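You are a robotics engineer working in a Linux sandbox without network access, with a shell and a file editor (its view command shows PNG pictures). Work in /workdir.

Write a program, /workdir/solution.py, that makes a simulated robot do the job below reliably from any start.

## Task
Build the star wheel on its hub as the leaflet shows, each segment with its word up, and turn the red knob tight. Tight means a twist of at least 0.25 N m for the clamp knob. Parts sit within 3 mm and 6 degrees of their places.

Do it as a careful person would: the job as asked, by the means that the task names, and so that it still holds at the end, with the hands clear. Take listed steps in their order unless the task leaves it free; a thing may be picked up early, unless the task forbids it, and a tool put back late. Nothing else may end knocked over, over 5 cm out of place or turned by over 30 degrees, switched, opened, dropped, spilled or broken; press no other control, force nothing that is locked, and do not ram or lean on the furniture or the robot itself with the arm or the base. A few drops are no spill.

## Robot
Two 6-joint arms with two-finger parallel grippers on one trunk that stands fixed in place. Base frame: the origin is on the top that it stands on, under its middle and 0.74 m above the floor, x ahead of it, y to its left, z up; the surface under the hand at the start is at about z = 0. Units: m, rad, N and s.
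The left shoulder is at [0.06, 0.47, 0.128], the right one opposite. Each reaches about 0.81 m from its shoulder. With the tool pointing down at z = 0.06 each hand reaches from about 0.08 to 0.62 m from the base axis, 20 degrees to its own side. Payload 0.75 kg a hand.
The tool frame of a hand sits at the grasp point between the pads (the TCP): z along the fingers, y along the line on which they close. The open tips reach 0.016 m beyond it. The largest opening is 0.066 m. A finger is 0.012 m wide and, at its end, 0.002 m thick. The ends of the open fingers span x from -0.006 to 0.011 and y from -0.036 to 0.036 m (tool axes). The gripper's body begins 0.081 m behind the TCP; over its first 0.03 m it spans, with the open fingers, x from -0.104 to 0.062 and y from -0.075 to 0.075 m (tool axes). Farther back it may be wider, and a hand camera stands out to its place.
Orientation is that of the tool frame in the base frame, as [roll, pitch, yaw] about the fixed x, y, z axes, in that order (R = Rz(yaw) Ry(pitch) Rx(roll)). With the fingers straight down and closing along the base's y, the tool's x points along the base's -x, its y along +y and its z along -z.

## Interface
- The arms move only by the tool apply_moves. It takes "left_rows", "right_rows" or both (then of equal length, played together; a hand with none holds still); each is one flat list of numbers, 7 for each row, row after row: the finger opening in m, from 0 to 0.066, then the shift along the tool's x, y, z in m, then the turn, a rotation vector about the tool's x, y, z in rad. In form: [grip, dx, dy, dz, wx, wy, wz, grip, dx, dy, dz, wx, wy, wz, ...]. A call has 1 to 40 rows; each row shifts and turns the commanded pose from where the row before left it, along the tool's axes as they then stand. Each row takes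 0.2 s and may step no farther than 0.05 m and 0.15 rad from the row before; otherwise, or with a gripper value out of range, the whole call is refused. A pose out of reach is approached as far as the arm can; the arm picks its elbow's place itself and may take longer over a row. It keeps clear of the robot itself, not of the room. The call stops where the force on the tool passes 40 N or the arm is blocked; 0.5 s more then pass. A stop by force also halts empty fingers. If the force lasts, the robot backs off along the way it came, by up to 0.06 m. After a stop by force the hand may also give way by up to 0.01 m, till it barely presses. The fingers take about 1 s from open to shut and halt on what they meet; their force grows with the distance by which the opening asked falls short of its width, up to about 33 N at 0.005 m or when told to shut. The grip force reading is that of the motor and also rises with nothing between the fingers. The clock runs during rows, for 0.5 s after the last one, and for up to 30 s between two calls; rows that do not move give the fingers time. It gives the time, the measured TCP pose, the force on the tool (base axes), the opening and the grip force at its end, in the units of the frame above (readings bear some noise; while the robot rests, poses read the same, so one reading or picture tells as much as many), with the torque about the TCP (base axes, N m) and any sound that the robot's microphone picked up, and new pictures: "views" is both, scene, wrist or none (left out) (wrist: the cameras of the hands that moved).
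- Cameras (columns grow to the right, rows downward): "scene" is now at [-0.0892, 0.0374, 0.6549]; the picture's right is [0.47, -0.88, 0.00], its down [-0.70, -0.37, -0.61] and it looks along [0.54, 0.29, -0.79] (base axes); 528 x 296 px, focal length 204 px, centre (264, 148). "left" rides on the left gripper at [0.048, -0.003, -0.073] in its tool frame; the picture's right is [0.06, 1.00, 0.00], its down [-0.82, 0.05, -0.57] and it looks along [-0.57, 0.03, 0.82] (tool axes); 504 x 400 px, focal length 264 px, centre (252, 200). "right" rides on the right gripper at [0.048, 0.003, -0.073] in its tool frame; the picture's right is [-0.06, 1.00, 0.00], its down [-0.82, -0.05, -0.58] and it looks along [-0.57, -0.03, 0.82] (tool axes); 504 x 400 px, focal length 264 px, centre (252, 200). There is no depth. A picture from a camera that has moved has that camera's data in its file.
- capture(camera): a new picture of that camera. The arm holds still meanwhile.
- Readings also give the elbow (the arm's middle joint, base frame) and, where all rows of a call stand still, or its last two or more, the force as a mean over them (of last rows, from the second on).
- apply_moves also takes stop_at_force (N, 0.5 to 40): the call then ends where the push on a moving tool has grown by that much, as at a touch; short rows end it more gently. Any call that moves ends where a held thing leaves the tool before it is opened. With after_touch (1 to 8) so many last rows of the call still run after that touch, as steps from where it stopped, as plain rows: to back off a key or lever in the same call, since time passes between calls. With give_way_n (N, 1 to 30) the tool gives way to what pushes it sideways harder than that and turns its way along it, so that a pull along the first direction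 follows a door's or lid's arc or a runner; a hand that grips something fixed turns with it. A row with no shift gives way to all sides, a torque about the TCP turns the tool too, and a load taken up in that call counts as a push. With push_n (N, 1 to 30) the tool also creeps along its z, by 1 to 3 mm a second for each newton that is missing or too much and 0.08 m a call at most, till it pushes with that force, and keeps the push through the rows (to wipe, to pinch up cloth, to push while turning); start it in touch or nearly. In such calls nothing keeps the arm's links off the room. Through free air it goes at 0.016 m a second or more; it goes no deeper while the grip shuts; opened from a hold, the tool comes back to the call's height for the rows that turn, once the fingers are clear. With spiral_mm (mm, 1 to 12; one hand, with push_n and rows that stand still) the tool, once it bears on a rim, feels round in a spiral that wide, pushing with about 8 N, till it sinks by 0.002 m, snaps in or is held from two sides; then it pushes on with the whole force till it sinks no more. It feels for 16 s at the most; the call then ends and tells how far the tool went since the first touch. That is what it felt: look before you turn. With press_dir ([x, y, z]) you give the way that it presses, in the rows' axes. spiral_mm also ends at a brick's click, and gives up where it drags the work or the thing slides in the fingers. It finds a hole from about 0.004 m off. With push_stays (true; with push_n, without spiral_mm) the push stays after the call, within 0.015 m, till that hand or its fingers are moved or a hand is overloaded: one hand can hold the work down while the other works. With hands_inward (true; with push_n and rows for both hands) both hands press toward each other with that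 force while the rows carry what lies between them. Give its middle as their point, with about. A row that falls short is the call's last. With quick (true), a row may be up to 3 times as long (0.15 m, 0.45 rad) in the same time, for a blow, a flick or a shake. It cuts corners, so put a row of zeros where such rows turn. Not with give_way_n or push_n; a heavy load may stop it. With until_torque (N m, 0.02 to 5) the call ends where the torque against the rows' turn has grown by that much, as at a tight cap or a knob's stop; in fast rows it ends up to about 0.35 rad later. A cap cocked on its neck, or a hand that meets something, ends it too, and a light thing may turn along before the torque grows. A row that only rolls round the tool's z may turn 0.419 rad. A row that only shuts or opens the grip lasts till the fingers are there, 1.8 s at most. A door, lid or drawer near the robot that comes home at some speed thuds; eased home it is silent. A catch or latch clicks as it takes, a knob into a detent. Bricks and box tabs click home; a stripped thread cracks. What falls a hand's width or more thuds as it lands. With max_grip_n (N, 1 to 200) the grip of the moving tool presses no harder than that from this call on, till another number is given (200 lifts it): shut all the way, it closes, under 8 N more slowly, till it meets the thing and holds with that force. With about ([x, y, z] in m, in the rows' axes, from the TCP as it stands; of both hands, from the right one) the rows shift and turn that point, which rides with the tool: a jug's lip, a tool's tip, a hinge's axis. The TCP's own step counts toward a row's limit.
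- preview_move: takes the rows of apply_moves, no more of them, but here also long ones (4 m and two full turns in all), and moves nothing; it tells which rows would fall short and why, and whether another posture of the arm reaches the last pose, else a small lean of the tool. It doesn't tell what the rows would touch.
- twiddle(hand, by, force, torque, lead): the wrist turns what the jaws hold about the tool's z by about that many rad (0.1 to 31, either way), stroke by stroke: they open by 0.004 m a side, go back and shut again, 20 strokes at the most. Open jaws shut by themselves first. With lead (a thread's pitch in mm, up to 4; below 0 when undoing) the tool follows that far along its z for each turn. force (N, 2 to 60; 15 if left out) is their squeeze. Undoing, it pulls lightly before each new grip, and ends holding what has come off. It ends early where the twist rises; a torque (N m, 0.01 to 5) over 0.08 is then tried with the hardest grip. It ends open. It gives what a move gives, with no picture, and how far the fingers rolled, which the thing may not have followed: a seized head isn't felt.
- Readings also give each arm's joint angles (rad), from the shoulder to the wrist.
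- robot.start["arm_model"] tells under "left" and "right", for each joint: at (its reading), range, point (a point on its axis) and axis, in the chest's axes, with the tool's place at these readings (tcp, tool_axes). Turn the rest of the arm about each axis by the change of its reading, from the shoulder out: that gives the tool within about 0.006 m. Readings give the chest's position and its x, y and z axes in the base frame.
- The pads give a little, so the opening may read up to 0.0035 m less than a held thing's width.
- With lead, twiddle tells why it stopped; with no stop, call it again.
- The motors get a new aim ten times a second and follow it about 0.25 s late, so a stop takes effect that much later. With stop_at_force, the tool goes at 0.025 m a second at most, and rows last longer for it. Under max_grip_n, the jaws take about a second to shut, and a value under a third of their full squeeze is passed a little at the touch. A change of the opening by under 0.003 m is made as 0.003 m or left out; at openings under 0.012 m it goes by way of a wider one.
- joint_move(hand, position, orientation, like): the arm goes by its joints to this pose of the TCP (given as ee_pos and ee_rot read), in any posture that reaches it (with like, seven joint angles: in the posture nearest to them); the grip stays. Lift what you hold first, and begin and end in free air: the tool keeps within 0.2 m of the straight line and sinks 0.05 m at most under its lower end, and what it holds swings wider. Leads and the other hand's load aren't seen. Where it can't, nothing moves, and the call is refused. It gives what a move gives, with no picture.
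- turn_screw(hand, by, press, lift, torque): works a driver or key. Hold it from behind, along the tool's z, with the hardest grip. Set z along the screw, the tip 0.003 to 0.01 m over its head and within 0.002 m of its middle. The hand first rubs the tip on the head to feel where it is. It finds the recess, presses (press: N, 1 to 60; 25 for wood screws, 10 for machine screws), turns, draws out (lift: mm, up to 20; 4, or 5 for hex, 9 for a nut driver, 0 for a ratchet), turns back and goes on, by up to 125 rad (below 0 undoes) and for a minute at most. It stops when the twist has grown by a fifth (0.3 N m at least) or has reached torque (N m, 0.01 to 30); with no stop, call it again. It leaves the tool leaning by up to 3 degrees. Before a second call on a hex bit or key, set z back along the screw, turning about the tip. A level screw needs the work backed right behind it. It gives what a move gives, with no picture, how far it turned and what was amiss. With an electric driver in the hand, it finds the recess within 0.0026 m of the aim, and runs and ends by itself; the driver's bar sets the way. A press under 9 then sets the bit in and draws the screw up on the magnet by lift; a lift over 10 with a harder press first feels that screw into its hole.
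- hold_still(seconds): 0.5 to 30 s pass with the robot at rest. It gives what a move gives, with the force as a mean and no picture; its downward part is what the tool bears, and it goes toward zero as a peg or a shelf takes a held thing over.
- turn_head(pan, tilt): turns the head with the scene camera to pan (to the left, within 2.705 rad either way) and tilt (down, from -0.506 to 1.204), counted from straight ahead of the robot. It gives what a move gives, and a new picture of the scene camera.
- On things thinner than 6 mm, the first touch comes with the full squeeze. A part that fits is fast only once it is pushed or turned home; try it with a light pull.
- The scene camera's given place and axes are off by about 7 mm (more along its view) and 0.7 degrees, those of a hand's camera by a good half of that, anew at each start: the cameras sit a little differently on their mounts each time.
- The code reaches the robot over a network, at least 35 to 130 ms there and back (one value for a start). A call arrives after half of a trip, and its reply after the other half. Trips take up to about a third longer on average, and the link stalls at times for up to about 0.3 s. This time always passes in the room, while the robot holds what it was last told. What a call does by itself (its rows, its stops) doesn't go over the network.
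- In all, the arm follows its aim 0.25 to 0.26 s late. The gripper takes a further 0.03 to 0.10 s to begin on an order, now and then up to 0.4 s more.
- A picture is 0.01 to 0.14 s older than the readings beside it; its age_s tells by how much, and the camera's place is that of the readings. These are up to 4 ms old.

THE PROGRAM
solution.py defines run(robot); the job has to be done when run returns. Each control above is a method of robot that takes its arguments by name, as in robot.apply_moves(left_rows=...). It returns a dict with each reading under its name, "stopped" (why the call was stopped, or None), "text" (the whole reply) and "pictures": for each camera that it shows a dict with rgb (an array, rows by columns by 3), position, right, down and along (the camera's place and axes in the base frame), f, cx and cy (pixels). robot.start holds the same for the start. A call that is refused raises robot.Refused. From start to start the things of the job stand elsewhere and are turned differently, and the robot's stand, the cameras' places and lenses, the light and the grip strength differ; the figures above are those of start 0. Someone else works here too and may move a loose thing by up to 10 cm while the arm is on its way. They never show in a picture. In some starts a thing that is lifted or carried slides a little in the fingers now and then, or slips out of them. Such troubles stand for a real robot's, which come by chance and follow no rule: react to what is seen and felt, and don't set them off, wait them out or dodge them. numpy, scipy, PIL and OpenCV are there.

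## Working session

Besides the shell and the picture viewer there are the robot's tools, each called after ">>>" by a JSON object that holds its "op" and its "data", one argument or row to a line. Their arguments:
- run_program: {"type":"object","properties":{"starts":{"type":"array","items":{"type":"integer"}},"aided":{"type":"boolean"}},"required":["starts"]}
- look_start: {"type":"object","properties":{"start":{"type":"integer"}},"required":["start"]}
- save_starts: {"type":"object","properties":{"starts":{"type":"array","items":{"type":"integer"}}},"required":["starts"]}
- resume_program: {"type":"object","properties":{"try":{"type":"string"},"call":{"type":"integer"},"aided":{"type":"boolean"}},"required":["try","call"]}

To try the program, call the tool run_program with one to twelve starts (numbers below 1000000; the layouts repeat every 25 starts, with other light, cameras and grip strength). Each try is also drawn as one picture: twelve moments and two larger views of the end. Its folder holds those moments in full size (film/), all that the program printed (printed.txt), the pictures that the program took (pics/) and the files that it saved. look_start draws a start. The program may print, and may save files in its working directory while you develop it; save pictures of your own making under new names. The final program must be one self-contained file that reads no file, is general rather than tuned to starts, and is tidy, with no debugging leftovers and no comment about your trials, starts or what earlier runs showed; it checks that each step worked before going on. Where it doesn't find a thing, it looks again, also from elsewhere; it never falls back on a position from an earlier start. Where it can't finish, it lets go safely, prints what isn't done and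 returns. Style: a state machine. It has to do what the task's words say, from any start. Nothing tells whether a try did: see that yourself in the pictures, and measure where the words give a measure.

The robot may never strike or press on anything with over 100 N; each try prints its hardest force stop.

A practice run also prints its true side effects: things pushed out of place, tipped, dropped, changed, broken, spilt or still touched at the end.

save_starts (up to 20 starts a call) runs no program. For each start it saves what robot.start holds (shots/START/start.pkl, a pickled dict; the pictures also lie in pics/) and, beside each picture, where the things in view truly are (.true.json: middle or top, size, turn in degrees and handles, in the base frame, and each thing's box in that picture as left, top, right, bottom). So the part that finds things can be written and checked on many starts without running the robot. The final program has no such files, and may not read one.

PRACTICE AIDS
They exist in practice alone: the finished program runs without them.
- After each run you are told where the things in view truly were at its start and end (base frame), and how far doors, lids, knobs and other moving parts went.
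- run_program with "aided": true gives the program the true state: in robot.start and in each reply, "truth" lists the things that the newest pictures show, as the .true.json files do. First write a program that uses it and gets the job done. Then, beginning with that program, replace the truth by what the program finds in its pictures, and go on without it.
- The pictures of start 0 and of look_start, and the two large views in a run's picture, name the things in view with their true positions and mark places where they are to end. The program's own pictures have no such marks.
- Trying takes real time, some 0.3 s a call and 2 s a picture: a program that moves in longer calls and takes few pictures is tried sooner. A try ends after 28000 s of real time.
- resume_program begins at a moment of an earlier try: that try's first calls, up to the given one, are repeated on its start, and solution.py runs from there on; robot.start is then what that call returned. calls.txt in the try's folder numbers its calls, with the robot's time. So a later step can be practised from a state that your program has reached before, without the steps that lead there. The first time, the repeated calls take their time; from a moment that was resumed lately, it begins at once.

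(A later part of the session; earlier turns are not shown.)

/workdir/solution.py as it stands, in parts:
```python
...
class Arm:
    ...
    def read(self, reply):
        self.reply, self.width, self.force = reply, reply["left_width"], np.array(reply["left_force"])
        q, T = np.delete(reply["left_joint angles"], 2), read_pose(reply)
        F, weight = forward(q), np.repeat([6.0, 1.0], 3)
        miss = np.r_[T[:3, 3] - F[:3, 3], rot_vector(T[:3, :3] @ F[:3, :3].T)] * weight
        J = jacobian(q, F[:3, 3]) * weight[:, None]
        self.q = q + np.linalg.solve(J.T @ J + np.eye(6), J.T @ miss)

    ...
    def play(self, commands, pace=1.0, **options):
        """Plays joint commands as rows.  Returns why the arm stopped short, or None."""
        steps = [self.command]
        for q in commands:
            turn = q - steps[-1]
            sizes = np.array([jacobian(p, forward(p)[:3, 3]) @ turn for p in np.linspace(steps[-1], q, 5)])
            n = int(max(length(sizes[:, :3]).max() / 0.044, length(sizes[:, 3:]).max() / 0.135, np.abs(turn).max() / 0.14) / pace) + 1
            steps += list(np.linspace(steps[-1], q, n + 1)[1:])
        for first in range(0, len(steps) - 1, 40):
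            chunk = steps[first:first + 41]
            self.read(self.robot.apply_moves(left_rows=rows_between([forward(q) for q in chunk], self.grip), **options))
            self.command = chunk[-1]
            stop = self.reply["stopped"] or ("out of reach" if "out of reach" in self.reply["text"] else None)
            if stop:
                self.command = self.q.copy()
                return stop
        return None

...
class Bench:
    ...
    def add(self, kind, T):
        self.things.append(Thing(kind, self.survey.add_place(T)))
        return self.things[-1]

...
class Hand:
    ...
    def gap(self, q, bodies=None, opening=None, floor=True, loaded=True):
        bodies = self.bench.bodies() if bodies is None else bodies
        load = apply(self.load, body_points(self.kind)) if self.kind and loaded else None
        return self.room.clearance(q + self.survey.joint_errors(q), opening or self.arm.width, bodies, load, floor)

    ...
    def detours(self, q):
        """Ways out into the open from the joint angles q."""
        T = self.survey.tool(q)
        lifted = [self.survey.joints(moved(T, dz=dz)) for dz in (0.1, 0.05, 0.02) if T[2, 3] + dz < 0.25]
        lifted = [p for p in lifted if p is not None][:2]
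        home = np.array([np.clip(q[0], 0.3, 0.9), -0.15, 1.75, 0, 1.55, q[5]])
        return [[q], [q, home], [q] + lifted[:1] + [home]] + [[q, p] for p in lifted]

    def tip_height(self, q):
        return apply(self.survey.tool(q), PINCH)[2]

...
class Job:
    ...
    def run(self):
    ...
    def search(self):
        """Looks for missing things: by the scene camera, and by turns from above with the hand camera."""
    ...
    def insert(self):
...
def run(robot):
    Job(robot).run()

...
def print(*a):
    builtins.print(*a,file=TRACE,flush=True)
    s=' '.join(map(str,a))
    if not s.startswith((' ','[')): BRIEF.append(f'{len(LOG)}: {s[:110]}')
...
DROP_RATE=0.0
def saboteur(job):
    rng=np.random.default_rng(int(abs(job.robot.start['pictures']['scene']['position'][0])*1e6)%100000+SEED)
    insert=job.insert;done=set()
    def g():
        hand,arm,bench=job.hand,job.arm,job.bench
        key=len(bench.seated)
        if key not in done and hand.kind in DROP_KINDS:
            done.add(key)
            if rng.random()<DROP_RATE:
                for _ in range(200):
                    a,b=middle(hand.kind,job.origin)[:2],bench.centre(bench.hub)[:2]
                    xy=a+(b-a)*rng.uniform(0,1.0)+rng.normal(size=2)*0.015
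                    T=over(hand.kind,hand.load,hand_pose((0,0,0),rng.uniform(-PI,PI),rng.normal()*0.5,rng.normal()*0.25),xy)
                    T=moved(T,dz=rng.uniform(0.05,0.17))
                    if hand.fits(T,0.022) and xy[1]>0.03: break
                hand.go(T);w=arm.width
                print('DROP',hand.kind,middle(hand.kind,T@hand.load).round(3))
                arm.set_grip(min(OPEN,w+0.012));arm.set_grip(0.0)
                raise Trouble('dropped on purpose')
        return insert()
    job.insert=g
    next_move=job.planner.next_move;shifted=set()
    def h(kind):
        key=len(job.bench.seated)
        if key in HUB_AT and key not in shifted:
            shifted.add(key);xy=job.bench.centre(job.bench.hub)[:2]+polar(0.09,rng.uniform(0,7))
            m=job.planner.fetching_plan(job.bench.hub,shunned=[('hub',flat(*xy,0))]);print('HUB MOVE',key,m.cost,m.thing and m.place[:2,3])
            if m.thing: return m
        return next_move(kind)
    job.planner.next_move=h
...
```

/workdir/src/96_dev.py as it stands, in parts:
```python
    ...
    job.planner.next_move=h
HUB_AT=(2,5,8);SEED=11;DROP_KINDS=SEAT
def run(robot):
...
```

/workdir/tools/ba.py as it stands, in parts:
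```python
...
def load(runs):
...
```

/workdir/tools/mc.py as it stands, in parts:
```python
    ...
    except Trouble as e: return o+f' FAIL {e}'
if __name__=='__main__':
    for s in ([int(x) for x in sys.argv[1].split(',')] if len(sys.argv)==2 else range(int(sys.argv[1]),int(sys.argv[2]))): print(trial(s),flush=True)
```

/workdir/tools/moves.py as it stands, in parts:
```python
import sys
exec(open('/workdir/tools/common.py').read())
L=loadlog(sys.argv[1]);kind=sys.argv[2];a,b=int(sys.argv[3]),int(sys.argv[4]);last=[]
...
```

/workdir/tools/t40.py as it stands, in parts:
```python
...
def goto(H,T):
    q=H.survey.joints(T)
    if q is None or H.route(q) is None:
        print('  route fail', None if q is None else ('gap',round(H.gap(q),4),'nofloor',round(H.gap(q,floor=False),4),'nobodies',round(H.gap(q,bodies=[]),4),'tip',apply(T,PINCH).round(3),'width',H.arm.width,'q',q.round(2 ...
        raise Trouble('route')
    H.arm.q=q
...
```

```bash
cd /workdir && cat src/78_fitting.py; sed -n 1,230p src/80_job.py
```

```text
# ---------------------------------------------------------------- work on the hub

KNOB_TURNS = np.arange(6) / 12
THREAD_PITCH, HOLD_DOWN = 0.0015, 25.0


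class Fitting:
    """Puts the held part onto the hub's pins or thread."""
    OFFSETS = 0.0014 * np.array([(0, 0), (0, 0), (1, 0), (-1, 0), (0, 1), (0, -1)])
    PRESS_AT = {"green": 0.056, "spacer": 0.034, "white": 0.04}

    def __init__(self, hand, slot):
        self.hand, self.arm, self.bench, self.kind, self.slot = hand, hand.arm, hand.bench, hand.kind, slot

    def part(self, z):
        return self.bench.place(self.bench.hub) @ slot_pose(self.slot, z)

    def tool(self, z, offset=(0, 0)):
        return self.part(z) @ flat(*offset, 0) @ inverse(self.hand.load)

    def point(self):
        """The middle of the part's holes at its underside, in the tool's frame."""
        return apply(self.hand.load, np.array([0.0 if self.kind == "knob" else HOLES[0][0], 0, 0]))

    def height(self):
        return apply(self.arm.tool, self.point())[2]

    def is_near(self):
        miss = self.arm.miss(self.tool(ENTRY[self.kind] + 0.006), self.point())
        return length(miss[:3]) < 0.012 and length(miss[3:]) < 0.15

    def enter(self, offset):
        """Lowers the holes over the pins in small steps.  Returns whether they went on."""
        arm, point, entry = self.arm, self.point(), ENTRY[self.kind]
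        arm.settle(self.tool(entry + 0.003, offset), point)
        for _ in range(25):
            if arm.nudge(arm.correction(arm.miss(self.tool(self.height() - 0.0013, offset), point), point)):
                raise Trouble("lowering the part was stopped")
            if self.height() < max(entry - 0.009, RELEASE[self.kind]) or arm.force[2] > 8:
                break
        print("    enter", round(self.height(), 4), arm.force)
        self.hand.check_load(arm.look())
        print("    then", round(self.height(), 4))
        return self.height() < entry - 0.0045

    def slide_down(self):
        goal, jams = RELEASE[self.kind], 0
        while self.height() > goal + 0.002 and jams < 3:
            start = self.height()
            if self.hand.shift(self.tool(max(goal, start - 0.018)), 0.004, stop_at_force=14) or self.height() > start - 0.001:
                jams += 1
                print("    jam", self.height(), self.arm.force)
                self.hand.check_load(self.arm.look())
                self.arm.settle(self.tool(self.height() + 0.001), self.point(), tries=3)

    def press_home(self, kind, z):
        """Pushes a part that hangs on the pins at the height z down with the shut fingers."""
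        hand, thickness = self.hand, SOLIDS[kind][0].z1
        spot = apply(self.part(thickness), np.array([self.PRESS_AT[kind], 0, 0]))
        tools = (hand_pose(spot, heading(self.part(0)[:, 0]) + turn) for turn in (0, PI, PI / 2, -PI / 2))
        tool = next((T for T in tools if all(hand.fits(moved(T, dz=dz), 0.0, bodies=[], opening=0.002) for dz in (SEAT[kind], 0.11))), None)
        if tool is None:
            raise Trouble("the part can't be pressed down")
        self.arm.grip = 0.0
        hand.go(moved(tool, dz=max(z + 0.02, 0.11)))
        hand.shift(moved(tool, dz=z + 0.004), 0.008, stop_at_force=12)
        hand.shift(moved(tool, dz=SEAT[kind] - 0.002), 0.004, stop_at_force=15)
        hand.rise(SAFE_HEIGHT)


class KnobTurner:
    """Turns the knob by rolling the wrist, and bears down meanwhile so that the hub doesn't turn along."""
    OPENING, TIP_HEIGHT, LOBE, AXIS = 0.052, 0.0071, PI / 3, np.array([0, 0, PINCH[2]])

    def __init__(self, hand, height, slot):
        self.hand, self.arm, self.height = hand, hand.arm, height
        hub = hand.bench.place(hand.bench.hub)
        self.xy, self.yaw = hub[:2, 3], heading((hub @ slot_pose(slot, 0))[:, 0]) + self.LOBE / 2

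    def start_pose(self):
        """The tool's pose on the knob's flats that leaves the longest stroke."""
        tools = [pose(rot_z(self.yaw + k * self.LOBE) @ DOWN, (*self.xy, self.height + self.TIP_HEIGHT + PINCH[2])) for k in range(6)]
        rolls = [(self.hand.survey.joints(T), T) for T in tools]
        rolls = [(q[5], T) for q, T in rolls if q is not None and q[5] < 2.8]
        if not rolls:
            raise Trouble("the knob is out of reach")
        return max(rolls, key=lambda roll: roll[0])[1]

    def approach(self):
        self.arm.grip = self.OPENING
        self.hand.go(moved(self.start_pose(), dz=0.045))
        self.arm.settle(moved(self.start_pose(), dz=0.035), self.AXIS, within=0.001)
        if self.hand.shift(moved(self.start_pose(), dz=0.004), 0.006, stop_at_force=15):
            raise Trouble("the fingers met the knob on their way down")

    def let_go(self):
        if self.arm.grip == 0:
            self.arm.relax()
            self.yaw = heading(self.arm.tool[:, 0])
            self.arm.set_grip(self.OPENING)

    def grasp(self):
        arm = self.arm
        self.let_go()
        tool = self.start_pose()
        path = [self.hand.survey.joints(moved(T, dz=0.004)) for T in (arm.tool, tool)]
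        if any(q is None for q in path) or arm.follow(path):
            raise Trouble("the hand can't turn back")
        arm.settle(tool, self.AXIS, within=0.0008)
        arm.set_grip(0.0)
        if not 0.033 < arm.width < 0.045:
            raise Trouble("the fingers didn't find the knob")
        arm.press(HOLD_DOWN, self.AXIS)

    def stroke(self):
        """Returns whether the twist stopped it."""
        start = self.arm.q[5]
        stop = self.arm.roll(start + 2.8, until_torque=0.25)
        self.height = max(SEAT["knob"], self.height - THREAD_PITCH * (start - self.arm.q[5]) / (2 * PI))
        if stop and "torque" not in stop:
            raise Trouble(f"turning the knob was stopped: {stop}")
        return bool(stop)


# ---------------------------------------------------------------- the job

State = enum.Enum("State", "PREPARE CHOOSE SEARCH INSPECT CALIBRATE REACH GRASP DRAG PARK INSERT VERIFY "
                           "SCREW TIGHTEN FINISH RECOVER GIVE_UP DONE")
REST = np.array([0.0, -0.55, 1.45, 0.0, 1.9, 0.0])
FALLEN_HEIGHT = 0.155
TIGHT, ENOUGH = 0.4, 0.32
NAMES = {"hub": "hub", "green": "green segment", "spacer": "spacer", "white": "white segment", "knob": "knob"}


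class Job:
    """The state machine.  Each state has a method of its name, which returns the next state."""
    MOST_STEPS, MOST_TROUBLES, MOST_SEARCHES = 300, 25, 8

    def __init__(self, robot):
        self.robot, self.survey, self.room = robot, Survey(), Room()
        self.arm, self.bench = Arm(robot, self.survey), Bench(self.survey)
        self.scene, self.hand = Scene(self.arm, self.bench, self.room), Hand(self.arm, self.bench, self.room)
        self.planner = Planner(self.hand)
        self.views = self.searches = self.troubles = 0
        self.calibrated = self.tight = False
        self.empty_spots, self.suspects, self.free_twists = [], [], []
        self.move = self.next_place = self.origin = self.released = self.knob = None

    def run(self):
        state = State.PREPARE
        for step in itertools.count():
            if state is State.DONE:
                return
            if step > self.MOST_STEPS or self.troubles > self.MOST_TROUBLES:
                state = State.GIVE_UP
            try:
                state = getattr(self, state.name.lower())()
            except Exception as trouble:
                print(f"{state.name}: {trouble}")
                self.troubles += 1
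                state = State.RECOVER

    def prepare(self):
        """Takes both arms out of the scene camera's way and finds the furniture."""
        if self.robot.start["right_ee_pos"][1] > -0.35:
            self.robot.joint_move(hand="right", position=[0.3, -0.47, 0.25], orientation=[PI, 0.0, PI])
        self.robot.turn_head(pan=0.5, tilt=0.92)
        self.scene.find_furniture(self.scene.look())
        self.hand.travel(REST)
        self.scene.find_furniture(self.scene.look())
        return State.CHOOSE

    def choose(self):
        bench, planner = self.bench, self.planner
        kind = bench.next_kind()
        if self.room.wall is None:
            return State.PREPARE
        if any(not thing.measured for thing in bench.things):
            return State.PARK if self.hand.kind else State.INSPECT
        if not self.missing():
            self.searches, self.hand.headroom, self.suspects, self.empty_spots = 0, 0.0, [], []
        elif self.searches < self.MOST_SEARCHES:
            return State.SEARCH
        if self.hand.kind:
            fits = self.hand.kind == kind and self.next_place is None and bench.hub and planner.slot_for_load() is not None
            return State.INSERT if fits else State.PARK
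        self.hand.headroom = 0.0
        if bench.hub is None:
            return State.GIVE_UP
        if not self.calibrated:
            return State.CALIBRATE
        if self.released:
            return State.VERIFY
        if kind is None:
            return State.FINISH if self.tight else State.SCREW
        self.move = planner.next_move(kind)
        return State.REACH if self.move.thing else State.GIVE_UP

    # ------------------------------------------------------------ finding things

    def missing(self):
        lacking = {kind: self.bench.count_missing(kind) - (kind == self.hand.kind) for kind in NEEDED}
        if self.released:
            lacking[self.released[0]] -= 1
        return {kind: count for kind, count in lacking.items() if count > 0}

    def search(self):
        """Looks for missing things: by the scene camera, and by turns from above with the hand camera."""
        self.searches += 1
        if self.searches % 4 == 0:
            self.empty_spots.clear()
        self.hand.rise(SAFE_HEIGHT)
        self.hand.travel(REST)
        if self.note_spots(self.scene.look()):
            return State.CHOOSE
        if self.hand.kind:
            return State.PARK
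        for turn, bearing in itertools.product((0, 2.4, -2.4), (-0.2, -0.7, -1.2)):
            tool = hand_pose((*(SHOULDER[:2] + polar(0.3, bearing)), 0.22), bearing + turn, 0.15)
            if self.hand.fits(tool, 0.022):
                self.hand.go(tool)
                if self.note_spots(self.arm.look()):
                    break
        return State.CHOOSE

    def note_spots(self, view):
        known = len(self.bench.things)
        kinds = ["hub"] if self.bench.seated and "hub" in self.missing() else list(self.missing())
        for kind, xy in self.scene.spots(view, kinds, self.suspects):
            if kind in self.missing() and not any(kind == k and length(xy - spot) < 0.025 for k, spot in self.empty_spots):
                self.bench.add_spot(kind, xy)
        return len(self.bench.things) > known

    def study(self, thing, slanting=False):
        """Measures a thing and those round it, each time from another side, which also calibrates the arm."""
        self.views += 1
        yaw = heading(self.bench.centre(thing) - SHOULDER) + (-1, 0, 1)[self.views % 3] * (1.9 if slanting else 1.3)
        like = hand_pose((0, 0, 0), yaw, 0.25 * (self.views % 2) * (not slanting))
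        found, view = self.hand.look_at(thing, like, Hand.AIMS[4:5] if slanting else Hand.AIMS if thing.measured else Hand.AIMS[1::3])
        for other in self.bench.things:
            if other is not thing:
                self.bench.observe(view, other, self.hand.carried(self.arm.tool))
        return found, view

    def inspect(self):
        """Measures a thing that is known only roughly, upright or not, or forgets it if it isn't there."""
        bench = self.bench
        thing = min((thing for thing in bench.things if not thing.measured),
                    key=lambda thing: (thing.kind != "green", -bench.centre(thing)[1]))
        xy, views = bench.centre(thing)[:2], []
        try:
            while not thing.measured and len(views) < 5:
                views.append(self.study(thing, slanting=len(views) >= 2)[1])
            if not thing.measured and len(bench.members(thing)) == 1:
                for view in views:
                    view.camera = self.survey.tool(view.joints) @ self.survey.mount()
                T = Finder(thing.kind, views[1:], bench.bodies(thing)).locate(xy)
                if T is not None:
                    bench.set_place(thing, T)
                    for view in views:
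                        bench.read_word(view, thing)
        finally:
            if not thing.measured or bench.is_double(thing):
                bench.things.remove(thing)
                self.empty_spots.append((thing.kind, xy))
        if thing in bench.things and bench.hub and bench.slot_of(thing) is not None:
            self.released = (thing.kind, bench.slot_of(thing))
            bench.things.remove(thing)
        return State.CHOOSE

    def calibrate(self):
        """Looks at the hub from more sides, till the hand camera's seat is known well."""
        for count in range(8):
            if count >= 3 and np.diag(self.survey.covariance)[12:15].max() < 0.0008 ** 2:
                break
            if self.study(self.bench.hub)[0] is False:
                return self.lose(self.bench.hub)
        self.hand.travel(REST)
        self.scene.align(self.scene.look())
        self.calibrated = True
        return State.CHOOSE

    def lose(self, *things):
        for thing in things:
            print(f"The {NAMES[thing.kind]} is no longer where it was.")
            self.suspects.append((thing.kind, self.bench.centre(thing)[:2]))
            self.hand.headroom = max(self.hand.headroom, heights_of(thing.kind, self.bench.place(thing)).max() + 0.03)
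            self.bench.things.remove(thing)
        self.hand.rise(SAFE_HEIGHT)
        return State.CHOOSE

    def suspect_fall(self, kind, xy):
        """A part may lie anywhere round a point now, also on top of the hub."""
        self.suspects += [(kind, xy)] + [(kind, self.bench.centre(hub)[:2]) for hub in self.bench.of_kind("hub")]
        self.hand.headroom = FALLEN_HEIGHT

    # ------------------------------------------------------------ carrying things

    def reach(self):
        """Brings the fingers just above a thing, and measures it anew on the way."""
        (_, thing, grip, _), arm, bench, hand = self.move, self.arm, self.bench, self.hand
        thing.tried.append(grip)
        arm.grip, planned = OPEN, bench.place(thing)
        if hand.look_at(thing, grip.on(planned))[0] is False:
            return self.lose(thing)
        vanished = self.scene.vanished()
        if vanished:
            return self.lose(*vanished)
        T = bench.place(thing)
        if abs(T[2, 2] - planned[2, 2]) > 0.1 or not self.planner.can_take(T, grip, bench.in_the_way(thing), 0.002):
            return State.CHOOSE
        above = min(heights_of(thing.kind, T).max() - apply(grip.on(T), finger_points(grip.opening))[:, 2].min(), 0.04)
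        arm.grip = grip.opening
        hand.go(max((grip.on(T, above + back) for back in (0.028, 0.04, 0.01)), key=lambda tool: hand.fits(tool, 0.003)))
        hand.shift(grip.on(T, above + 0.006), 0.008)
        if bench.observe(arm.look(), thing, least=0.1) is False:
            return self.lose(thing)
        if length(to_step(inverse(grip.on(T)) @ grip.on(bench.place(thing))) / (1, 1, 1, 50, 50, 50)) > 0.005:
            hand.rise(SAFE_HEIGHT)
            return State.CHOOSE
        arm.settle(grip.on(bench.place(thing), above + 0.004), within=0.001)
        return State.GRASP if grip.width else State.DRAG

    def grasp(self):
        (_, thing, grip, place), arm, hand = self.move, self.arm, self.hand
        tool = grip.on(self.bench.place(thing))
        if hand.shift(tool, 0.004, stop_at_force=15):
            raise Trouble("the fingers met something on their way down")
        arm.settle(tool, within=0.0012, tries=3)
        hand.take(thing.kind, grip)
        self.next_place, self.origin = place, self.bench.place(thing) if thing.askew is None else place
        self.bench.things.remove(thing)
        if hand.lift(next((dz for dz in (0.045, 0.07, 0.095) if hand.fits(moved(arm.tool, dz=dz), 0.007)), 0.045)):
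            raise Trouble("lifting was stopped")
        hand.check_load(arm.look())
        return State.CHOOSE

    def drag(self):
        """Slides a thing to where the hand can take it."""
        (_, thing, grip, place), arm, hand = self.move, self.arm, self.hand
        hand.shift(grip.on(self.bench.place(thing)), 0.002, stop_at_force=10)
        thing.askew, thing.measured, thing.fetched = None, False, True
        self.bench.renew(thing, upright_under(thing.kind, place))
        stop = hand.shift(arm.tool, bearing=8) or hand.shift(grip.on(place), 0.008, bearing=8)
        print("    drag", arm.force)
        arm.relax()
        if stop or hand.lift(0.045):
            raise Trouble("dragging was stopped")
        return State.CHOOSE

    def park(self):
        """Puts down what the hand holds, where it can be taken better.  If it can't be set down upright, it is
```

```bash
cd /workdir && sed -n 231,420p src/80_job.py; cat src/95_debug.py; cat mk.sh
```

```text
        set down leaning that way, and looked at again."""
        hand, kind = self.hand, self.hand.kind
        near = self.origin if self.next_place is None else self.next_place
        place, tool = self.planner.place_for_load(near, self.scene.strange_places(hand.carried(self.arm.tool)))
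        upright, xy = disorder(kind, place) < 0.02, middle(kind, place)[:2]
        hand.go(moved(tool, dz=0.04))
        hand.check_load(self.arm.look())
        tool = over(kind, hand.load, tool, xy)
        hand.shift(moved(tool, dz=0.006), 0.008, stop_at_force=12)
        hand.shift(tool, 0.003, stop_at_force=8)
        hand.release(hand.grip.opening if upright else OPEN)
        self.next_place = None
        thing = self.bench.add(kind, place) if upright else self.bench.add_spot(kind, xy)
        thing.measured, thing.fetched = upright, True
        hand.lift(0.05)
        return State.CHOOSE

    # ------------------------------------------------------------ putting parts on the hub

    def insert(self):
        bench, hand, kind = self.bench, self.hand, self.hand.kind
        fitting = Fitting(hand, self.planner.slot_for_load())
        found, view = hand.look_at(bench.hub, fitting.tool(0.1))
        hand.check_load(view)
        if found is False:
            return self.lose(bench.hub)
        fitting.slot = self.planner.slot_for_load()
        if fitting.slot is None:
            return State.PARK
        hand.go(fitting.tool(ENTRY[kind] + HOVER))
        for offset in Fitting.OFFSETS:
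            hand.shift(fitting.tool(ENTRY[kind] + 0.006), 0.008)
            view = self.arm.look()
            hand.check_load(view)
            if bench.observe(view, bench.hub, hand.carried(self.arm.tool), least=0.1) is False:
                return self.lose(bench.hub)
            if not fitting.is_near():
                hand.rise(SAFE_HEIGHT)
                return State.CHOOSE
            self.released = (kind, fitting.slot)
            if fitting.enter(offset):
                fitting.slide_down()
                hand.release(min(OPEN, self.arm.width + SLACK[kind]))
                hand.rise(SAFE_HEIGHT)
                return State.VERIFY
        self.next_place = self.origin
        raise Trouble(f"the {NAMES[kind]} doesn't go onto the hub")

    def verify(self):
        """Checks that the part that was let go sits in its place, and presses it down if it hangs on the pins."""
        bench, (kind, slot) = self.bench, self.released
        self.arm.grip = OPEN
        bench.renew(bench.hub)
        for turn in (0, 0.8, -0.8):
            bench.seated.append(self.released)
            try:
                found, view = self.hand.look_at(bench.hub, pose(rot_z(turn)) @ self.arm.tool, also=[(kind, slot_pose(slot, RELEASE[kind]))])
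            finally:
                bench.seated.pop()
            if not (found or bench.observe(view, bench.hub)):
                continue
            seen = bench.height_on_hub(view, kind, KNOB_TURNS if kind == "knob" else [slot])
            print("    seen", seen)
            if seen and (kind == "knob" or seen[0] < SEAT[kind] + 0.002):
                bench.seated.append(self.released)
                self.released = None
                return State.CHOOSE
            if seen:
                self.troubles += 1
                Fitting(self.hand, slot).press_home(kind, seen[0])
                return State.CHOOSE
        if found is False and self.scene.vanished():
            return self.lose(*self.scene.vanished())
        print(f"The {NAMES[kind]} isn't on the hub.")
        self.suspect_fall(kind, bench.centre(bench.hub)[:2])
        self.troubles += 1
        self.released = None
        return State.CHOOSE

    # ------------------------------------------------------------ the knob

    def measure_knob(self):
        """The knob's height and slot on the thread; None if the hub or the knob isn't seen."""
        for turn in (0, 0.8, -0.8):
            yaw = heading(self.bench.centre(self.bench.hub) - SHOULDER) + turn
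            self.bench.renew(self.bench.hub)
            found, view = self.hand.look_at(self.bench.hub, hand_pose((0, 0, 0), yaw), also=[("knob", slot_pose(0, KNOB_START))])
            seen = found and self.bench.height_on_hub(view, "knob", KNOB_TURNS)
            print("    knob", found, seen)
            if seen:
                return seen
        if not found:
            self.lose(self.bench.hub)
        else:
            self.bench.seated.pop()
            self.suspect_fall("knob", self.bench.centre(self.bench.hub)[:2])
        return None

    def screw(self):
        """Turns the knob down its thread, stroke by stroke, till the twist rises."""
        seen = self.measure_knob()
        if seen is None:
            return State.CHOOSE
        self.knob = KnobTurner(self.hand, *seen)
        self.knob.approach()
        for _ in range(int((seen[0] - SEAT["knob"]) / THREAD_PITCH * 1.5) + 3):
            self.knob.grasp()
            stopped = self.knob.stroke()
            twist = None if stopped else self.arm.twist()
            print("    stroke", self.knob.height, stopped, twist, self.arm.force)
            if stopped or twist > self.friction() + 0.2:
                return State.TIGHTEN
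            self.free_twists.append(twist)
        raise Trouble("the knob doesn't get tight")

    def friction(self):
        """What the wrist's own friction adds to the twist."""
        return float(np.clip(np.median(self.free_twists), 0, 0.2)) if self.free_twists else 0.08

    def tighten(self):
        """Bears down, so that the hub stays put on the mat, and turns on in small steps."""
        self.knob.grasp()
        twists = []
        for _ in range(30):
            self.arm.roll(0.04)
            twists.append(self.arm.twist() - self.friction())
            if twists[-1] > TIGHT or (len(twists) > 5 and min(twists[-5:]) > ENOUGH):
                self.tight = True
                break
        print("    twists", np.round(twists, 2))
        self.knob.let_go()
        self.hand.rise(SAFE_HEIGHT + 0.01)
        self.troubles += not self.tight
        return State.CHOOSE

    def finish(self):
        """Checks that the knob is down on the wheel, and takes the hand away."""
        seen = self.measure_knob()
        if seen is None:
            return State.CHOOSE
        if seen[0] > SEAT["knob"] + 0.002:
            self.tight = False
            raise Trouble("the knob isn't down on the wheel")
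        self.hand.travel(REST)
        print("The star wheel is built and its knob is tight.")
        return State.DONE

    # ------------------------------------------------------------ when things go wrong

    def recover(self):
        """Finds out whether the hand still holds its part, and takes it up into the open."""
        arm, hand = self.arm, self.hand
        if "out of reach" in arm.reply["text"]:
            self.room.guard = min(self.room.guard + 0.005, 0.02)
        arm.read(self.robot.hold_still(seconds=1.0))
        arm.relax()
        if hand.holds():
            self.released = None
        elif arm.grip == 0:
            if hand.kind:
                self.suspect_fall(hand.kind, middle(hand.kind, arm.tool @ hand.load)[:2])
            self.next_place = None
            hand.release(min(OPEN, max(arm.width + 0.01, 0.03)))
        hand.rise(max(SAFE_HEIGHT, hand.headroom))
        if hand.kind is None:
            arm.set_grip(OPEN)
        return State.CHOOSE

    def give_up(self):
        """Puts down what is held, takes the hand away and tells what isn't done."""
        steps = [self.park] * self.hand.holds() + [self.hand.put_down_here, lambda: self.hand.rise(SAFE_HEIGHT),
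                                                   lambda: self.hand.travel(REST)]
        for step in steps if self.room.wall is not None else ():
            try:
                step()
            except Exception as trouble:
                print(f"GIVE_UP: {trouble}")
        for kind in SEAT:
            if self.bench.count_seated(kind) < NEEDED[kind]:
                print(f"Not done: {NEEDED[kind] - self.bench.count_seated(kind)} x {NAMES[kind]} not on the hub.")
        if not self.tight:
            print("Not done: the knob isn't tight.")
        return State.DONE


def run(robot):
    Job(robot).run()

import pickle, time
np.set_printoptions(precision=4, suppress=True, linewidth=200)
LOG = []
class Logged:
    def __init__(s, robot): s._r = robot; s.start = robot.start; s.Refused = robot.Refused; LOG.append(('start', {}, robot.start))
    def __getattr__(s, name):
        f = getattr(s._r, name)
        def g(**kw):
            r = f(**kw); LOG.append((name, kw, r)); return r
        return g
def kind_of(n):
    for k,v in(('green star','green'),('white star','white'),('spacer','spacer'),('wheel hub','hub'),('clamp','knob')):
        if k in n: return v
def truepose(t):
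    k=kind_of(t['name']);y=np.radians(t['yaw']-(0 if k=='knob' else 90));off={'green':.0411,'white':.0411,'spacer':.0306}.get(k,0)
    return flat(t['centre'][0]-off*np.cos(y),t['centre'][1]-off*np.sin(y),y,t['foot_top_z'][0])
def extra(r): return [l for l in r['text'].split('\n') if not l.startswith(('clock','left_','right_','chest','head','left joints allow','right joints allow','taken','stops so'))]
#!/bin/sh
cd /workdir
if [ "$1" = final ]; then cat src/[1-8]*.py > solution.py; else cat src/[1-9]*.py > solution.py; fi
python3 -m py_compile solution.py && wc -l solution.py
```

```bash
cd /workdir && ls runs | tail -20; ls runs/031_start1118; sed -n 1,200p runs/031_start1118/calls.txt | head -3; awk 'NR>=405 && NR<=425' runs/031_start1118/calls.txt | cut -c1-160; cat tools/common.py
```

```text
028_start214
028_start221
029_start2
029_start214
029_start305
029_start311
030_start1000
030_start1003
030_start1005
030_start1007
030_start1008
030_start1010
030_start1012
030_start1016
030_start1017
030_start1019
030_start1020
030_start1023
031_start1111
031_start1118
calls.txt
fails.pkl
film
film.png
finds.pkl
log.pkl
pics
printed.txt
solution.py
state.pkl
trace.txt
1 1.9 s turn_head
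2 1.9 s capture
3 3.8 s apply_moves
405 457.0 s capture
406 457.1 s capture
407 458.8 s apply_moves
408 460.0 s apply_moves
409 460.1 s capture
410 461.1 s apply_moves
411 462.3 s apply_moves
412 463.1 s apply_moves
413 463.9 s apply_moves
414 464.6 s apply_moves
415 466.3 s apply_moves
416 467.9 s apply_moves
417 468.1 s capture
418 471.7 s hold_still
419 472.5 s apply_moves
420 474.7 s apply_moves
421 484.6 s apply_moves
422 484.7 s capture
423 486.6 s capture
424 496.6 s apply_moves
425 498.1 s apply_moves
import glob,pickle,json,sys,time,os
def _load(parts):
    for f in sorted(glob.glob('/workdir/src/*.py')):
        if int(os.path.basename(f)[:2])<=parts: exec(compile(open(f).read(),f,'exec'),globals())
_load(int(os.environ.get('UPTO',89)))
np.set_printoptions(precision=4,suppress=True,linewidth=200)
def kind_of(n):
    for k,v in(('green star','green'),('white star','white'),('spacer','spacer'),('wheel hub','hub'),('clamp','knob')):
        if k in n: return v
def truepose(t):
    k=kind_of(t['name']);y=np.radians(t['yaw']-(0 if k=='knob' else 90));off={'green':.0411,'white':.0411,'spacer':.0306}.get(k,0)
    return flat(t['centre'][0]-off*np.cos(y),t['centre'][1]-off*np.sin(y),y,t['foot_top_z'][0])
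def readT(r): return pose(Rotation.from_euler('xyz',r['left_ee_rot']).as_matrix(),r['left_ee_pos'])
def loadlog(run): return pickle.load(open(sorted(glob.glob(f'/workdir/runs/{run}*'))[0]+'/log.pkl','rb'))
def big(v,z=2): return cv2.resize(v.rgb.astype(np.uint8),None,fx=z,fy=z,interpolation=cv2.INTER_CUBIC)
def dots(o,uv,z=2,col=(255,0,255)):
    for p in uv: cv2.circle(o,tuple(np.round(((p+.5)*z-.5)*8).astype(int)),8,col,-1,cv2.LINE_AA,3)
def tile(ims,n,f='/workdir/view/a.png'):
    h=max(i.shape[0] for i in ims);w=max(i.shape[1] for i in ims)
    ims=[np.pad(i,((0,h-i.shape[0]),(0,w-i.shape[1]),(0,0))) for i in ims]
    while len(ims)%n: ims.append(ims[0]*0)
    cv2.imwrite(f,np.vstack([np.hstack(ims[r*n:r*n+n]) for r in range(len(ims)//n)])[...,::-1])
```

```bash
cd /workdir && ls tools | tr '\n' ' '; cat > tools/replay.py <<'EOF'
"""replay(RUN, upto, src=None): runs the program on the logged replies; returns module globals and job at the call `upto`."""
import pickle,glob,sys,os,builtins,numpy as np
class Stop(BaseException): pass
def replay(run,upto,file=None,hook=None):
    d=sorted(glob.glob(f'/workdir/runs/{run}*'))[0]
    L=pickle.load(open(d+'/log.pkl','rb'))
    os.makedirs('/tmp/rp',exist_ok=True);os.chdir('/tmp/rp')
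    G={'__name__':'sol'};exec(compile(open(file or d+'/solution.py').read(),'sol','exec'),G)
    class R:
        start=L[0][2];Refused=type('Refused',(Exception,),{});n=0
        def __getattr__(s,name):
            def f(**kw):
                s.n+=1
                if s.n>=upto or s.n>=len(L): raise Stop()
                if L[s.n][0]!=name: builtins.print('DIVERGED',s.n,name,L[s.n][0]);raise Stop()
                if 'left_rows' in kw and (len(kw['left_rows'])!=len(L[s.n][1]['left_rows']) or np.abs(np.array(kw['left_rows'])-L[s.n][1]['left_rows']).max()>2e-3): builtins.print('rows differ',s.n)
                return L[s.n][2]
            return f
    robot=G['Logged'](R()) if 'Logged' in G else R();job=G['Job'](robot)
    if 'saboteur' in G: G['saboteur'](job);G['trace'](job)
    if hook: hook(G,job)
    try: job.run()
    except Stop: pass
    return G,job,L
EOF
cat > tools/t50.py <<'EOF'
import sys;sys.path.insert(0,'/workdir/tools')
from replay import *
def hook(G,job):
    tr=job.hand.travel
    def t(goal):
        try: return tr(goal)
        except G['Trouble'] as e:
            h=job.hand;print(e,'goal',goal,'q',job.arm.q)
            if goal is not None:
                print('gaps',h.gap(job.arm.q),h.gap(goal),'tips',h.tip_height(job.arm.q),h.tip_height(goal),'unloaded',h.gap(job.arm.q,loaded=False),h.gap(goal,loaded=False), 'nobodies',h.gap(job.arm.q,bodies=[]),h.gap(goal,bodies=[]))
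                for a in h.detours(job.arm.q): print(' a',[round(h.gap(q),3) for q in a])
                for a in h.detours(goal): print(' b',[round(h.gap(q),3) for q in a])
                for a in h.detours(job.arm.q):
                  for b in h.detours(goal):
                    r=np.array(a+b[::-1]);st=np.vstack([G['line'](p,q,20) for p,q in zip(r,r[1:])])
                    g=[h.gap(q) for q in st];k=np.argmin(g);print(len(a),len(b),round(min(g),4),k//20,st[k].round(2),round(min(h.tip_height(q) for q in st),3))
            raise
    job.hand.travel=t
G,job,L=replay(sys.argv[1],int(sys.argv[2]),hook=hook)
EOF
time python3 tools/t50.py 031_start1118 419
```

```text
audit.py ba.py common.py ed.py fails.py finds.py kfit.py lay.py lay2.py mc.py mont.py moves.py t1.py t10.py t11.py t12.py t13.py t14.py t15.py t16.py t17.py t18.py t19.py t2.py t20.py t3.py t4.py t40.py t41.py t42.py t43.py t44.py t45.py t46.py t47.py t48.py t5.py t6.py t7.py t8.py t9.py tr.sh no free way to a place goal [ 0.5499  0.212   1.3514  0.001   1.5954 -2.593 ] q [0.9893 0.6127 1.2297 0.0084 1.3422 0.9326]
gaps 0.0047556839479829995 0.11628759047982408 tips 0.04285969428969168 0.19521829453508718 unloaded 0.01881024471711676 0.12019326387702259 nobodies 0.03928790447925591 0.15612233988712315
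 a [np.float64(0.005)]
 a [np.float64(0.005), np.float64(0.104)]
 a [np.float64(0.005), np.float64(0.064), np.float64(0.104)]
 a [np.float64(0.005), np.float64(0.064)]
 a [np.float64(0.005), np.float64(0.014)]
 b [np.float64(0.116)]
 b [np.float64(0.116), np.float64(0.1)]
 b [np.float64(0.116), np.float64(0.157), np.float64(0.1)]
 b [np.float64(0.116), np.float64(0.157)]
1 1 -0.0049 0 [0.95 0.57 1.24 0.01 1.37 0.58] 0.043
1 2 -0.0017 0 [0.92 0.5  1.31 0.01 1.37 0.4 ] 0.043
1 3 -0.0017 0 [0.92 0.5  1.31 0.01 1.37 0.4 ] 0.043
1 2 -0.0054 0 [0.95 0.57 1.23 0.01 1.37 0.58] 0.043
2 1 -0.0013 0 [0.98 0.5  1.31 0.01 1.37 0.93] 0.043
2 2 -0.0013 0 [0.98 0.5  1.31 0.01 1.37 0.93] 0.043
2 3 -0.0013 0 [0.98 0.5  1.31 0.01 1.37 0.93] 0.043
2 2 -0.0013 0 [0.98 0.5  1.31 0.01 1.37 0.93] 0.043
3 1 -0.0004 0 [0.99 0.6  1.17 0.01 1.42 0.93] 0.043
3 2 -0.0004 0 [0.99 0.6  1.17 0.01 1.42 0.93] 0.043
3 3 -0.0004 0 [0.99 0.6  1.17 0.01 1.42 0.93] 0.043
3 2 -0.0004 0 [0.99 0.6  1.17 0.01 1.42 0.93] 0.043
2 1 -0.0004 0 [0.99 0.6  1.17 0.01 1.42 0.93] 0.043
2 2 -0.0004 0 [0.99 0.6  1.17 0.01 1.42 0.93] 0.043
2 3 -0.0004 0 [0.99 0.6  1.17 0.01 1.42 0.93] 0.043
2 2 -0.0004 0 [0.99 0.6  1.17 0.01 1.42 0.93] 0.043
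2 1 0.0017 0 [0.99 0.6  1.2  0.01 1.38 0.93] 0.043
2 2 0.0017 0 [0.99 0.6  1.2  0.01 1.38 0.93] 0.043
2 3 0.0017 0 [0.99 0.6  1.2  0.01 1.38 0.93] 0.043
2 2 0.0017 0 [0.99 0.6  1.2  0.01 1.38 0.93] 0.043
real	0m31.203s
user	0m37.909s
sys	0m0.152s
```

```bash
cd /workdir && rm -rf src_v5 && cp -r src src_v5 && cat tools/ed.py && python3 - <<'EOF'
import re,glob
for f in sorted(glob.glob('/workdir/src/[1-8]*.py')):
    s=open(f).read()
    t=''.join(l for l in s.splitlines(True) if not re.search(r'print\("    ',l))
    if t!=s: print(f,len(s.splitlines())-len(t.splitlines()));open(f,'w').write(t)
EOF
sed -i 's/^HUB_AT=(2,5,8)/HUB_AT=()/' src/96_dev.py; ./mk.sh final; grep -n "print" solution.py; awk 'length>130' solution.py | wc -l; awk 'length>120' solution.py | wc -l; python3 -m pyflakes solution.py 2>&1 | head; python3 -m pycodestyle --version 2>&1 | head -1
python3 - <<'EOF'
import ast,re
s=open('/workdir/solution.py').read();t=ast.parse(s)
names=set()
for n in ast.walk(t):
    if isinstance(n,(ast.FunctionDef,ast.ClassDef)): names.add(n.name)
    if isinstance(n,ast.Name) and isinstance(n.ctx,ast.Store) and n.id.isupper(): names.add(n.id)
    if isinstance(n,ast.Attribute) and isinstance(n.ctx,ast.Store): names.add(n.attr)
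print([n for n in sorted(names) if len(re.findall(r'\b'+n+r'\b',s))<2])
EOF
```

```text
def sub(f,a,b):
    f='/workdir/src/'+f;s=open(f).read();assert s.count(a)==1,(f,a,s.count(a));open(f,'w').write(s.replace(a,b))
def between(f,a,b,new):
    f='/workdir/src/'+f;s=open(f).read();assert s.count(a)==1,(f,a,s.count(a));i=s.index(a);j=len(s) if b is None else s.index(b,i+1);open(f,'w').write(s[:i]+new+s[j:])
/workdir/src/37_askew.py 2
/workdir/src/60_bench.py 1
/workdir/src/70_hand.py 2
/workdir/src/78_fitting.py 3
/workdir/src/80_job.py 5
1949:                print(f"{state.name}: {trouble}")
2075:            print(f"The {NAMES[thing.kind]} is no longer where it was.")
2214:        print(f"The {NAMES[kind]} isn't on the hub.")
2282:        print("The star wheel is built and its knob is tight.")
2314:                print(f"GIVE_UP: {trouble}")
2317:                print(f"Not done: {NEEDED[kind] - self.bench.count_seated(kind)} x {NAMES[kind]} not on the hub.")
2319:            print("Not done: the knob isn't tight.")
27
64
python3.13: No module named pyflakes
python3.13: No module named pycodestyleSorry: IndentationError: expected an indented block after 'if' statement on line 1465 (solution.py, line 1467)Traceback (most recent call last):
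  File "<stdin>", line 2, in <module>
    return compile(source, filename, mode, flags,
                   _feature_version=feature_version, optimize=optimize)
  File "<unknown>", line 1467
    def carried(self, T):
IndentationError: expected an indented block after 'if' statement on line 1465
```

```bash
cd /workdir && grep -c "load not seen" runs/0{27,29,30,31}_*/trace.txt | grep -v ':0'; grep -h "^    load" runs/0{30,31}_*/trace.txt | sort | uniq -c | sort -k4 -n | head -30; awk 'length>125 {print FILENAME":"FNR": "$0}' src/[1-8]*.py
```

```text
runs/029_start311/trace.txt:1
runs/030_start1012/trace.txt:2
runs/030_start1019/trace.txt:3
      5     load not seen
      1     load green 45 54
      1     load white 71 95
      1     load white 76 91
      1     load white 76 95
src/35_spots.py:37:         kernel = (r < inner) / np.sum(r < inner) - 1.5 * ((r > outer) & (r < outer + 4)) / np.sum((r > outer) & (r < outer + 4))
src/37_askew.py:16:             rings = [solid.outline if a is None else solid.outline[np.abs(heading(solid.outline.T) - a) < 0.58] for a in sides]
src/37_askew.py:27:     points = apply(T, np.array([[(x, y, SOLIDS[kind][0].z1 * (eye[2] > 0)) for y in np.linspace(-0.009, 0.009, 25)] for x in rows]))
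src/37_askew.py:29:     if abs(eye[2]) < 0.5 * length(eye) or not view.lookup(view.free, uv).all() or not view.in_sight(points.reshape(-1, 3), others).all():
src/37_askew.py:61:         rgb, free = (cv2.resize(image[:shape[0] * self.SHRINK, :shape[1] * self.SHRINK], tuple(shape[::-1]), interpolation=cv2.INTER_AREA)
src/45_room.py:34:         ring = solid.outline[::4] if isinstance(solid, Prism) else solid.centres[0] + polar(solid.radius, line(0, 2 * PI, 12))
src/45_room.py:75:         heights = (points[:, 2] - radii - OTHER_SIDE_HEIGHT * (points[:, 1] < OTHER_SIDE))[:None if floor else len(HAND_BALLS)]
src/45_room.py:77:         elbow = self.furniture_distance(np.array([p + side * sideways for p in (corner, places[2]) for side in (1, -1)])) - 0.022
src/50_arm.py:45:             n = int(max(length(sizes[:, :3]).max() / 0.044, length(sizes[:, 3:]).max() / 0.135, np.abs(turn).max() / 0.14) / pace) + 1
src/60_bench.py:101:         found = [(kind, self.place(thing) @ T) for thing in self.things if thing is not skip for kind, T in self.members(thing)]
src/60_bench.py:106:         return self.bodies(thing) + [(kind, self.place(thing) @ T) for kind, T in self.members(thing)[1:]] + self.knob_bodies()
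src/60_bench.py:154:         fit = view.fit(self.members(thing), inverse(view.camera) @ thing.askew, loose_spread(thing.kind, 0.002, 0.03), others, 7)
src/60_bench.py:177:             if fit.share > max(best[0], 0.68) and fit.hits > 25 and length((found - middle(kind, slot_pose(slot, z)))[:2]) < 0.002:
src/68_grips.py:47:     for (point, yaw, width, opening, cost), pitch, roll in itertools.product(pinches, np.radians(pitches), (0, 0.1, -0.1, 0.2, -0.2)):
src/68_grips.py:76:         return [((0.0325, 0, 0.014), x, 0.027, 0.044, 0), ((0.0342, 0, 0.014), y, 0.0608, OPEN, 0.1), ((0.033, 0, 0.014), z, 0.028, 0.046, 0)]
src/68_grips.py:78:         return [((0, 0, height), line, width, OPEN, cost) for line in around for height, width, cost in ((0.0285, 0.04, 0), (0.0024, 0.0578, 0.2))]
src/68_grips.py:83:         + [(wing_middle(kind, side, half), rot_z(side * PI / 3) @ y, WING[kind], WING[kind] + 0.016, 0.3) for side in (1, -1)] \
src/68_grips.py:94:     return (apply(tool, HAND_BALLS[:, :3])[:, 2] - HAND_BALLS[:, 3]).min() > 0.008 and apply(tool, finger_points(opening))[:, 2].min() > 0.0015
src/68_grips.py:105:     return sorted((disorder(kind, tool @ load) + 0.3 * abs(lean[1]), *lean) for lean, tool in tools if above_table(tool, opening))
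src/68_grips.py:120:                 way_in = apply(tool, finger_points(opening, FINE_FINGER_POINTS)) + np.arange(0, 0.05, 0.004)[:, None, None] * away
src/68_grips.py:124:                     found.append(Grip(tool, width - 2 * squeeze, opening, cost + left + 0.3 * abs(pitch) + slope + 30 * (0.008 - depth), away))
src/70_hand.py:31:             self.shift(moved(self.arm.tool, dz=-heights_of(self.kind, self.arm.tool @ self.load).min()), 0.004, stop_at_force=10)
src/70_hand.py:88:             if all(self.tip_height(q) > lowest and self.gap(q, bodies) > min(margin, wanted) for q, margin in zip(steps, margins)):
src/70_hand.py:122:         choices = sorted(itertools.product((0, 0.4, -0.4, 0.9, -0.9, 1.6, -1.6, 2.4, -2.4), (0, 0.25, -0.25, 0.5, -0.5, -0.8),
src/70_hand.py:135:                 cost += sum(3 * (1 - bench.visible_share(view, group, T, others + self.carried(tool))) for group in (members, also) if group)
src/75_planner.py:5: RELEASE = {"green": SEAT["green"] + 0.001, "spacer": SEAT["spacer"] + 0.012, "white": SEAT["white"] + 0.001, "knob": KNOB_START}
src/75_planner.py:25:         return all(self.hand.fits(grip.on(T, back), margin, bodies=bodies, opening=grip.opening + wider, floor=False, loaded=False)
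src/75_planner.py:31:         seated, empty = hub @ slot_pose(slot, RELEASE[kind]), {"opening": self.fitting[kind][0].width + SLACK[kind], "loaded": False}
src/75_planner.py:43:         tools = (hand_pose(hub[:3, 3] + z * UP, heading(hub[:3, 3] - SHOULDER) + a) for z in (0.135, 0.083) for a in np.linspace(-2.4, 2.4, 7))
src/75_planner.py:64:                 if thing.cost(grip) < best.cost and self.can_take(self.bench.place(thing), grip, self.bench.in_the_way(thing)):
src/75_planner.py:71:         rolls = [abs(self.hand.survey.joints(hub @ slot_pose(slot, RELEASE[kind]) @ tool)[5] - self.hand.arm.q[5]) for slot in slots]
src/75_planner.py:81:             shifts = itertools.product(np.arange(-20, 21) * 0.02, np.arange(-20, 21) * 0.02, np.arange(-8, 9) * PI / 8 if turning else [0])
src/75_planner.py:106:         return all(self.room.distance(points + t * (goal - start)[:3, 3], bodies).min() > least for t in np.linspace(0, 1, 12))
src/75_planner.py:111:         return list(itertools.islice((grip for grip in sorted(choices, key=thing.cost) if self.can_take(T, grip, bodies, margin)), 6))
src/75_planner.py:128:         return next((Move(thing.cost(grip), thing, grip, upright_under(thing.kind, thing.askew)) for grip in usable), NO_MOVE)
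src/75_planner.py:139:         goals = [goal for goal in goals if middle(kind, goal)[1] > min(0.02, middle(kind, T)[1]) and self.can_slide(kind, T, goal, bodies)]
src/75_planner.py:141:         return next((Move(thing.cost(grip) + self.LAST_RESORT, thing, grip, goal) for goal in sorted(goals, key=merit, reverse=True)
src/75_planner.py:152:         for thing in sorted((thing for thing in bench.things if thing.askew is not None), key=lambda thing: -bench.centre(thing)[2]):
src/75_planner.py:173:             good = itertools.islice(self.good_places(hand.kind, near, bodies), 150) if self.bench.hub or hand.kind == "hub" else ()
src/75_planner.py:181:         spots = np.array([SHOULDER[:2] + polar(r, a) for r in np.arange(0.24, 0.47, 0.02) for a in np.arange(-1.4, 0.2, 0.05)])
src/75_planner.py:185:         for (_, *lean), turn, xy in itertools.product(leans(hand.kind, hand.load, OPEN), (PI / 2, -PI / 2, 1.0, -1.0, 2.1, -2.1), spots):
src/78_fitting.py:50:             if self.hand.shift(self.tool(max(goal, start - 0.018)), 0.004, stop_at_force=14) or self.height() > start - 0.001:
src/78_fitting.py:60:         tool = next((T for T in tools if all(hand.fits(moved(T, dz=dz), 0.0, bodies=[], opening=0.002) for dz in (SEAT[kind], 0.11))), None)
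src/78_fitting.py:81:         tools = [pose(rot_z(self.yaw + k * self.LOBE) @ DOWN, (*self.xy, self.height + self.TIP_HEIGHT + PINCH[2])) for k in range(6)]
src/80_job.py:117:         found, view = self.hand.look_at(thing, like, Hand.AIMS[4:5] if slanting else Hand.AIMS if thing.measured else Hand.AIMS[1::3])
src/80_job.py:286:                 found, view = self.hand.look_at(bench.hub, pose(rot_z(turn)) @ self.arm.tool, also=[(kind, slot_pose(slot, RELEASE[kind]))])
src/80_job.py:315:             found, view = self.hand.look_at(self.bench.hub, hand_pose((0, 0, 0), yaw), also=[("knob", slot_pose(0, KNOB_START))])
```

```bash
cd /workdir && awk 'length>120 && length<=125 {print FILENAME":"FNR": "$0}' src/[1-8]*.py; grep -B3 -A3 "load not seen" runs/030_start1019/trace.txt | head -40
```

```text
src/20_shapes.py:118:     mouth = np.arccos((WHEEL_RADIUS ** 2 + POCKET_CIRCLE ** 2 - pocket_radius ** 2) / (2 * WHEEL_RADIUS * POCKET_CIRCLE))
src/30_vision.py:50:         keep[keep] = self.in_sight(apply(T, points[keep]), [(kind, T @ place) for kind, place in members] + list(others))
src/30_vision.py:116:             self.field = cv2.GaussianBlur(gradient.real, (0, 0), 1.3) + 1j * cv2.GaussianBlur(gradient.imag, (0, 0), 1.3)
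src/35_spots.py:48:         _, _, stats, middles = cv2.connectedComponentsWithStats(self.opened(self.valid & ~self.mat & allowed(self.xy), 3))
src/35_spots.py:50:                 for (column, row), area in zip(middles[1:], stats[1:, cv2.CC_STAT_AREA] * self.CELL ** 2) if area > 0.0003]
src/35_spots.py:67:         foot = np.array([xy[np.argmax(column)][::-1] for xy, column in zip(self.xy.swapaxes(0, 1), paper.T) if column.any()])
src/37_askew.py:56:         return np.round(((view.project(apply(inverse(view.camera), points)) + 0.5) / self.SHRINK - 0.5) * 8).astype(np.int32)
src/37_askew.py:67:                         for kinds in (SOLIDS, (self.kind,) if self.kind in ("green", "knob") else set(SOLIDS) - {"green"}))
src/37_askew.py:132:                 doubt = np.linalg.inv(np.linalg.inv(doubt) + fits[-1].information) + loose_spread(self.kind, 0.0007, 0.01)
src/50_arm.py:143:             outline = [front, back, heel + 0.2 * (heel - back), heel + (side * 600, 80), ridge + (side * 600, -10), ridge]
src/65_scene.py:16:         for a, b, radius in ((SHOULDER * (1, 1, 0.3), SHOULDER, 0.05), (SHOULDER, corner, 0.022), (corner, places[2], 0.033),
src/70_hand.py:148:         """Measures how the held part sits between the fingers, in which it may have slid.  Returns whether it was seen."""
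src/75_planner.py:78:             points = np.vstack([points] + [at_height(polar(WHEEL_RADIUS, line(0, 2 * PI, 24)), z) for z in (0.022, 0.05)])
src/75_planner.py:79:             shifts = itertools.product(np.arange(-10, 11) * 0.015, np.arange(-10, 11) * 0.015, (0, 0.25, -0.25, 0.45, -0.45))
src/80_job.py:63:             fits = self.hand.kind == kind and self.next_place is None and bench.hub and planner.slot_for_load() is not None
src/80_job.py:108:             if kind in self.missing() and not any(kind == k and length(xy - spot) < 0.025 for k, spot in self.empty_spots):
src/80_job.py:192:         hand.go(max((grip.on(T, above + back) for back in (0.028, 0.04, 0.01)), key=lambda tool: hand.fits(tool, 0.003)))
    word green 0.18 [2.666  2.4132]
    word green 0.11 [1.8813 1.2338]
[143] t=201 cpu=0.2 REACH 
    load not seen
[150] t=206 cpu=0.5 GRASP green askew None cost 0.87 fetch False w 0.035 slide [0. 0. 0. 0. 0. 0.]
    load not seen
    load not seen
    enter 0.0711 [ 2.7 -3.7  6.7]
    then 0.0695
[155] t=238 cpu=2.4 INSERT 
```

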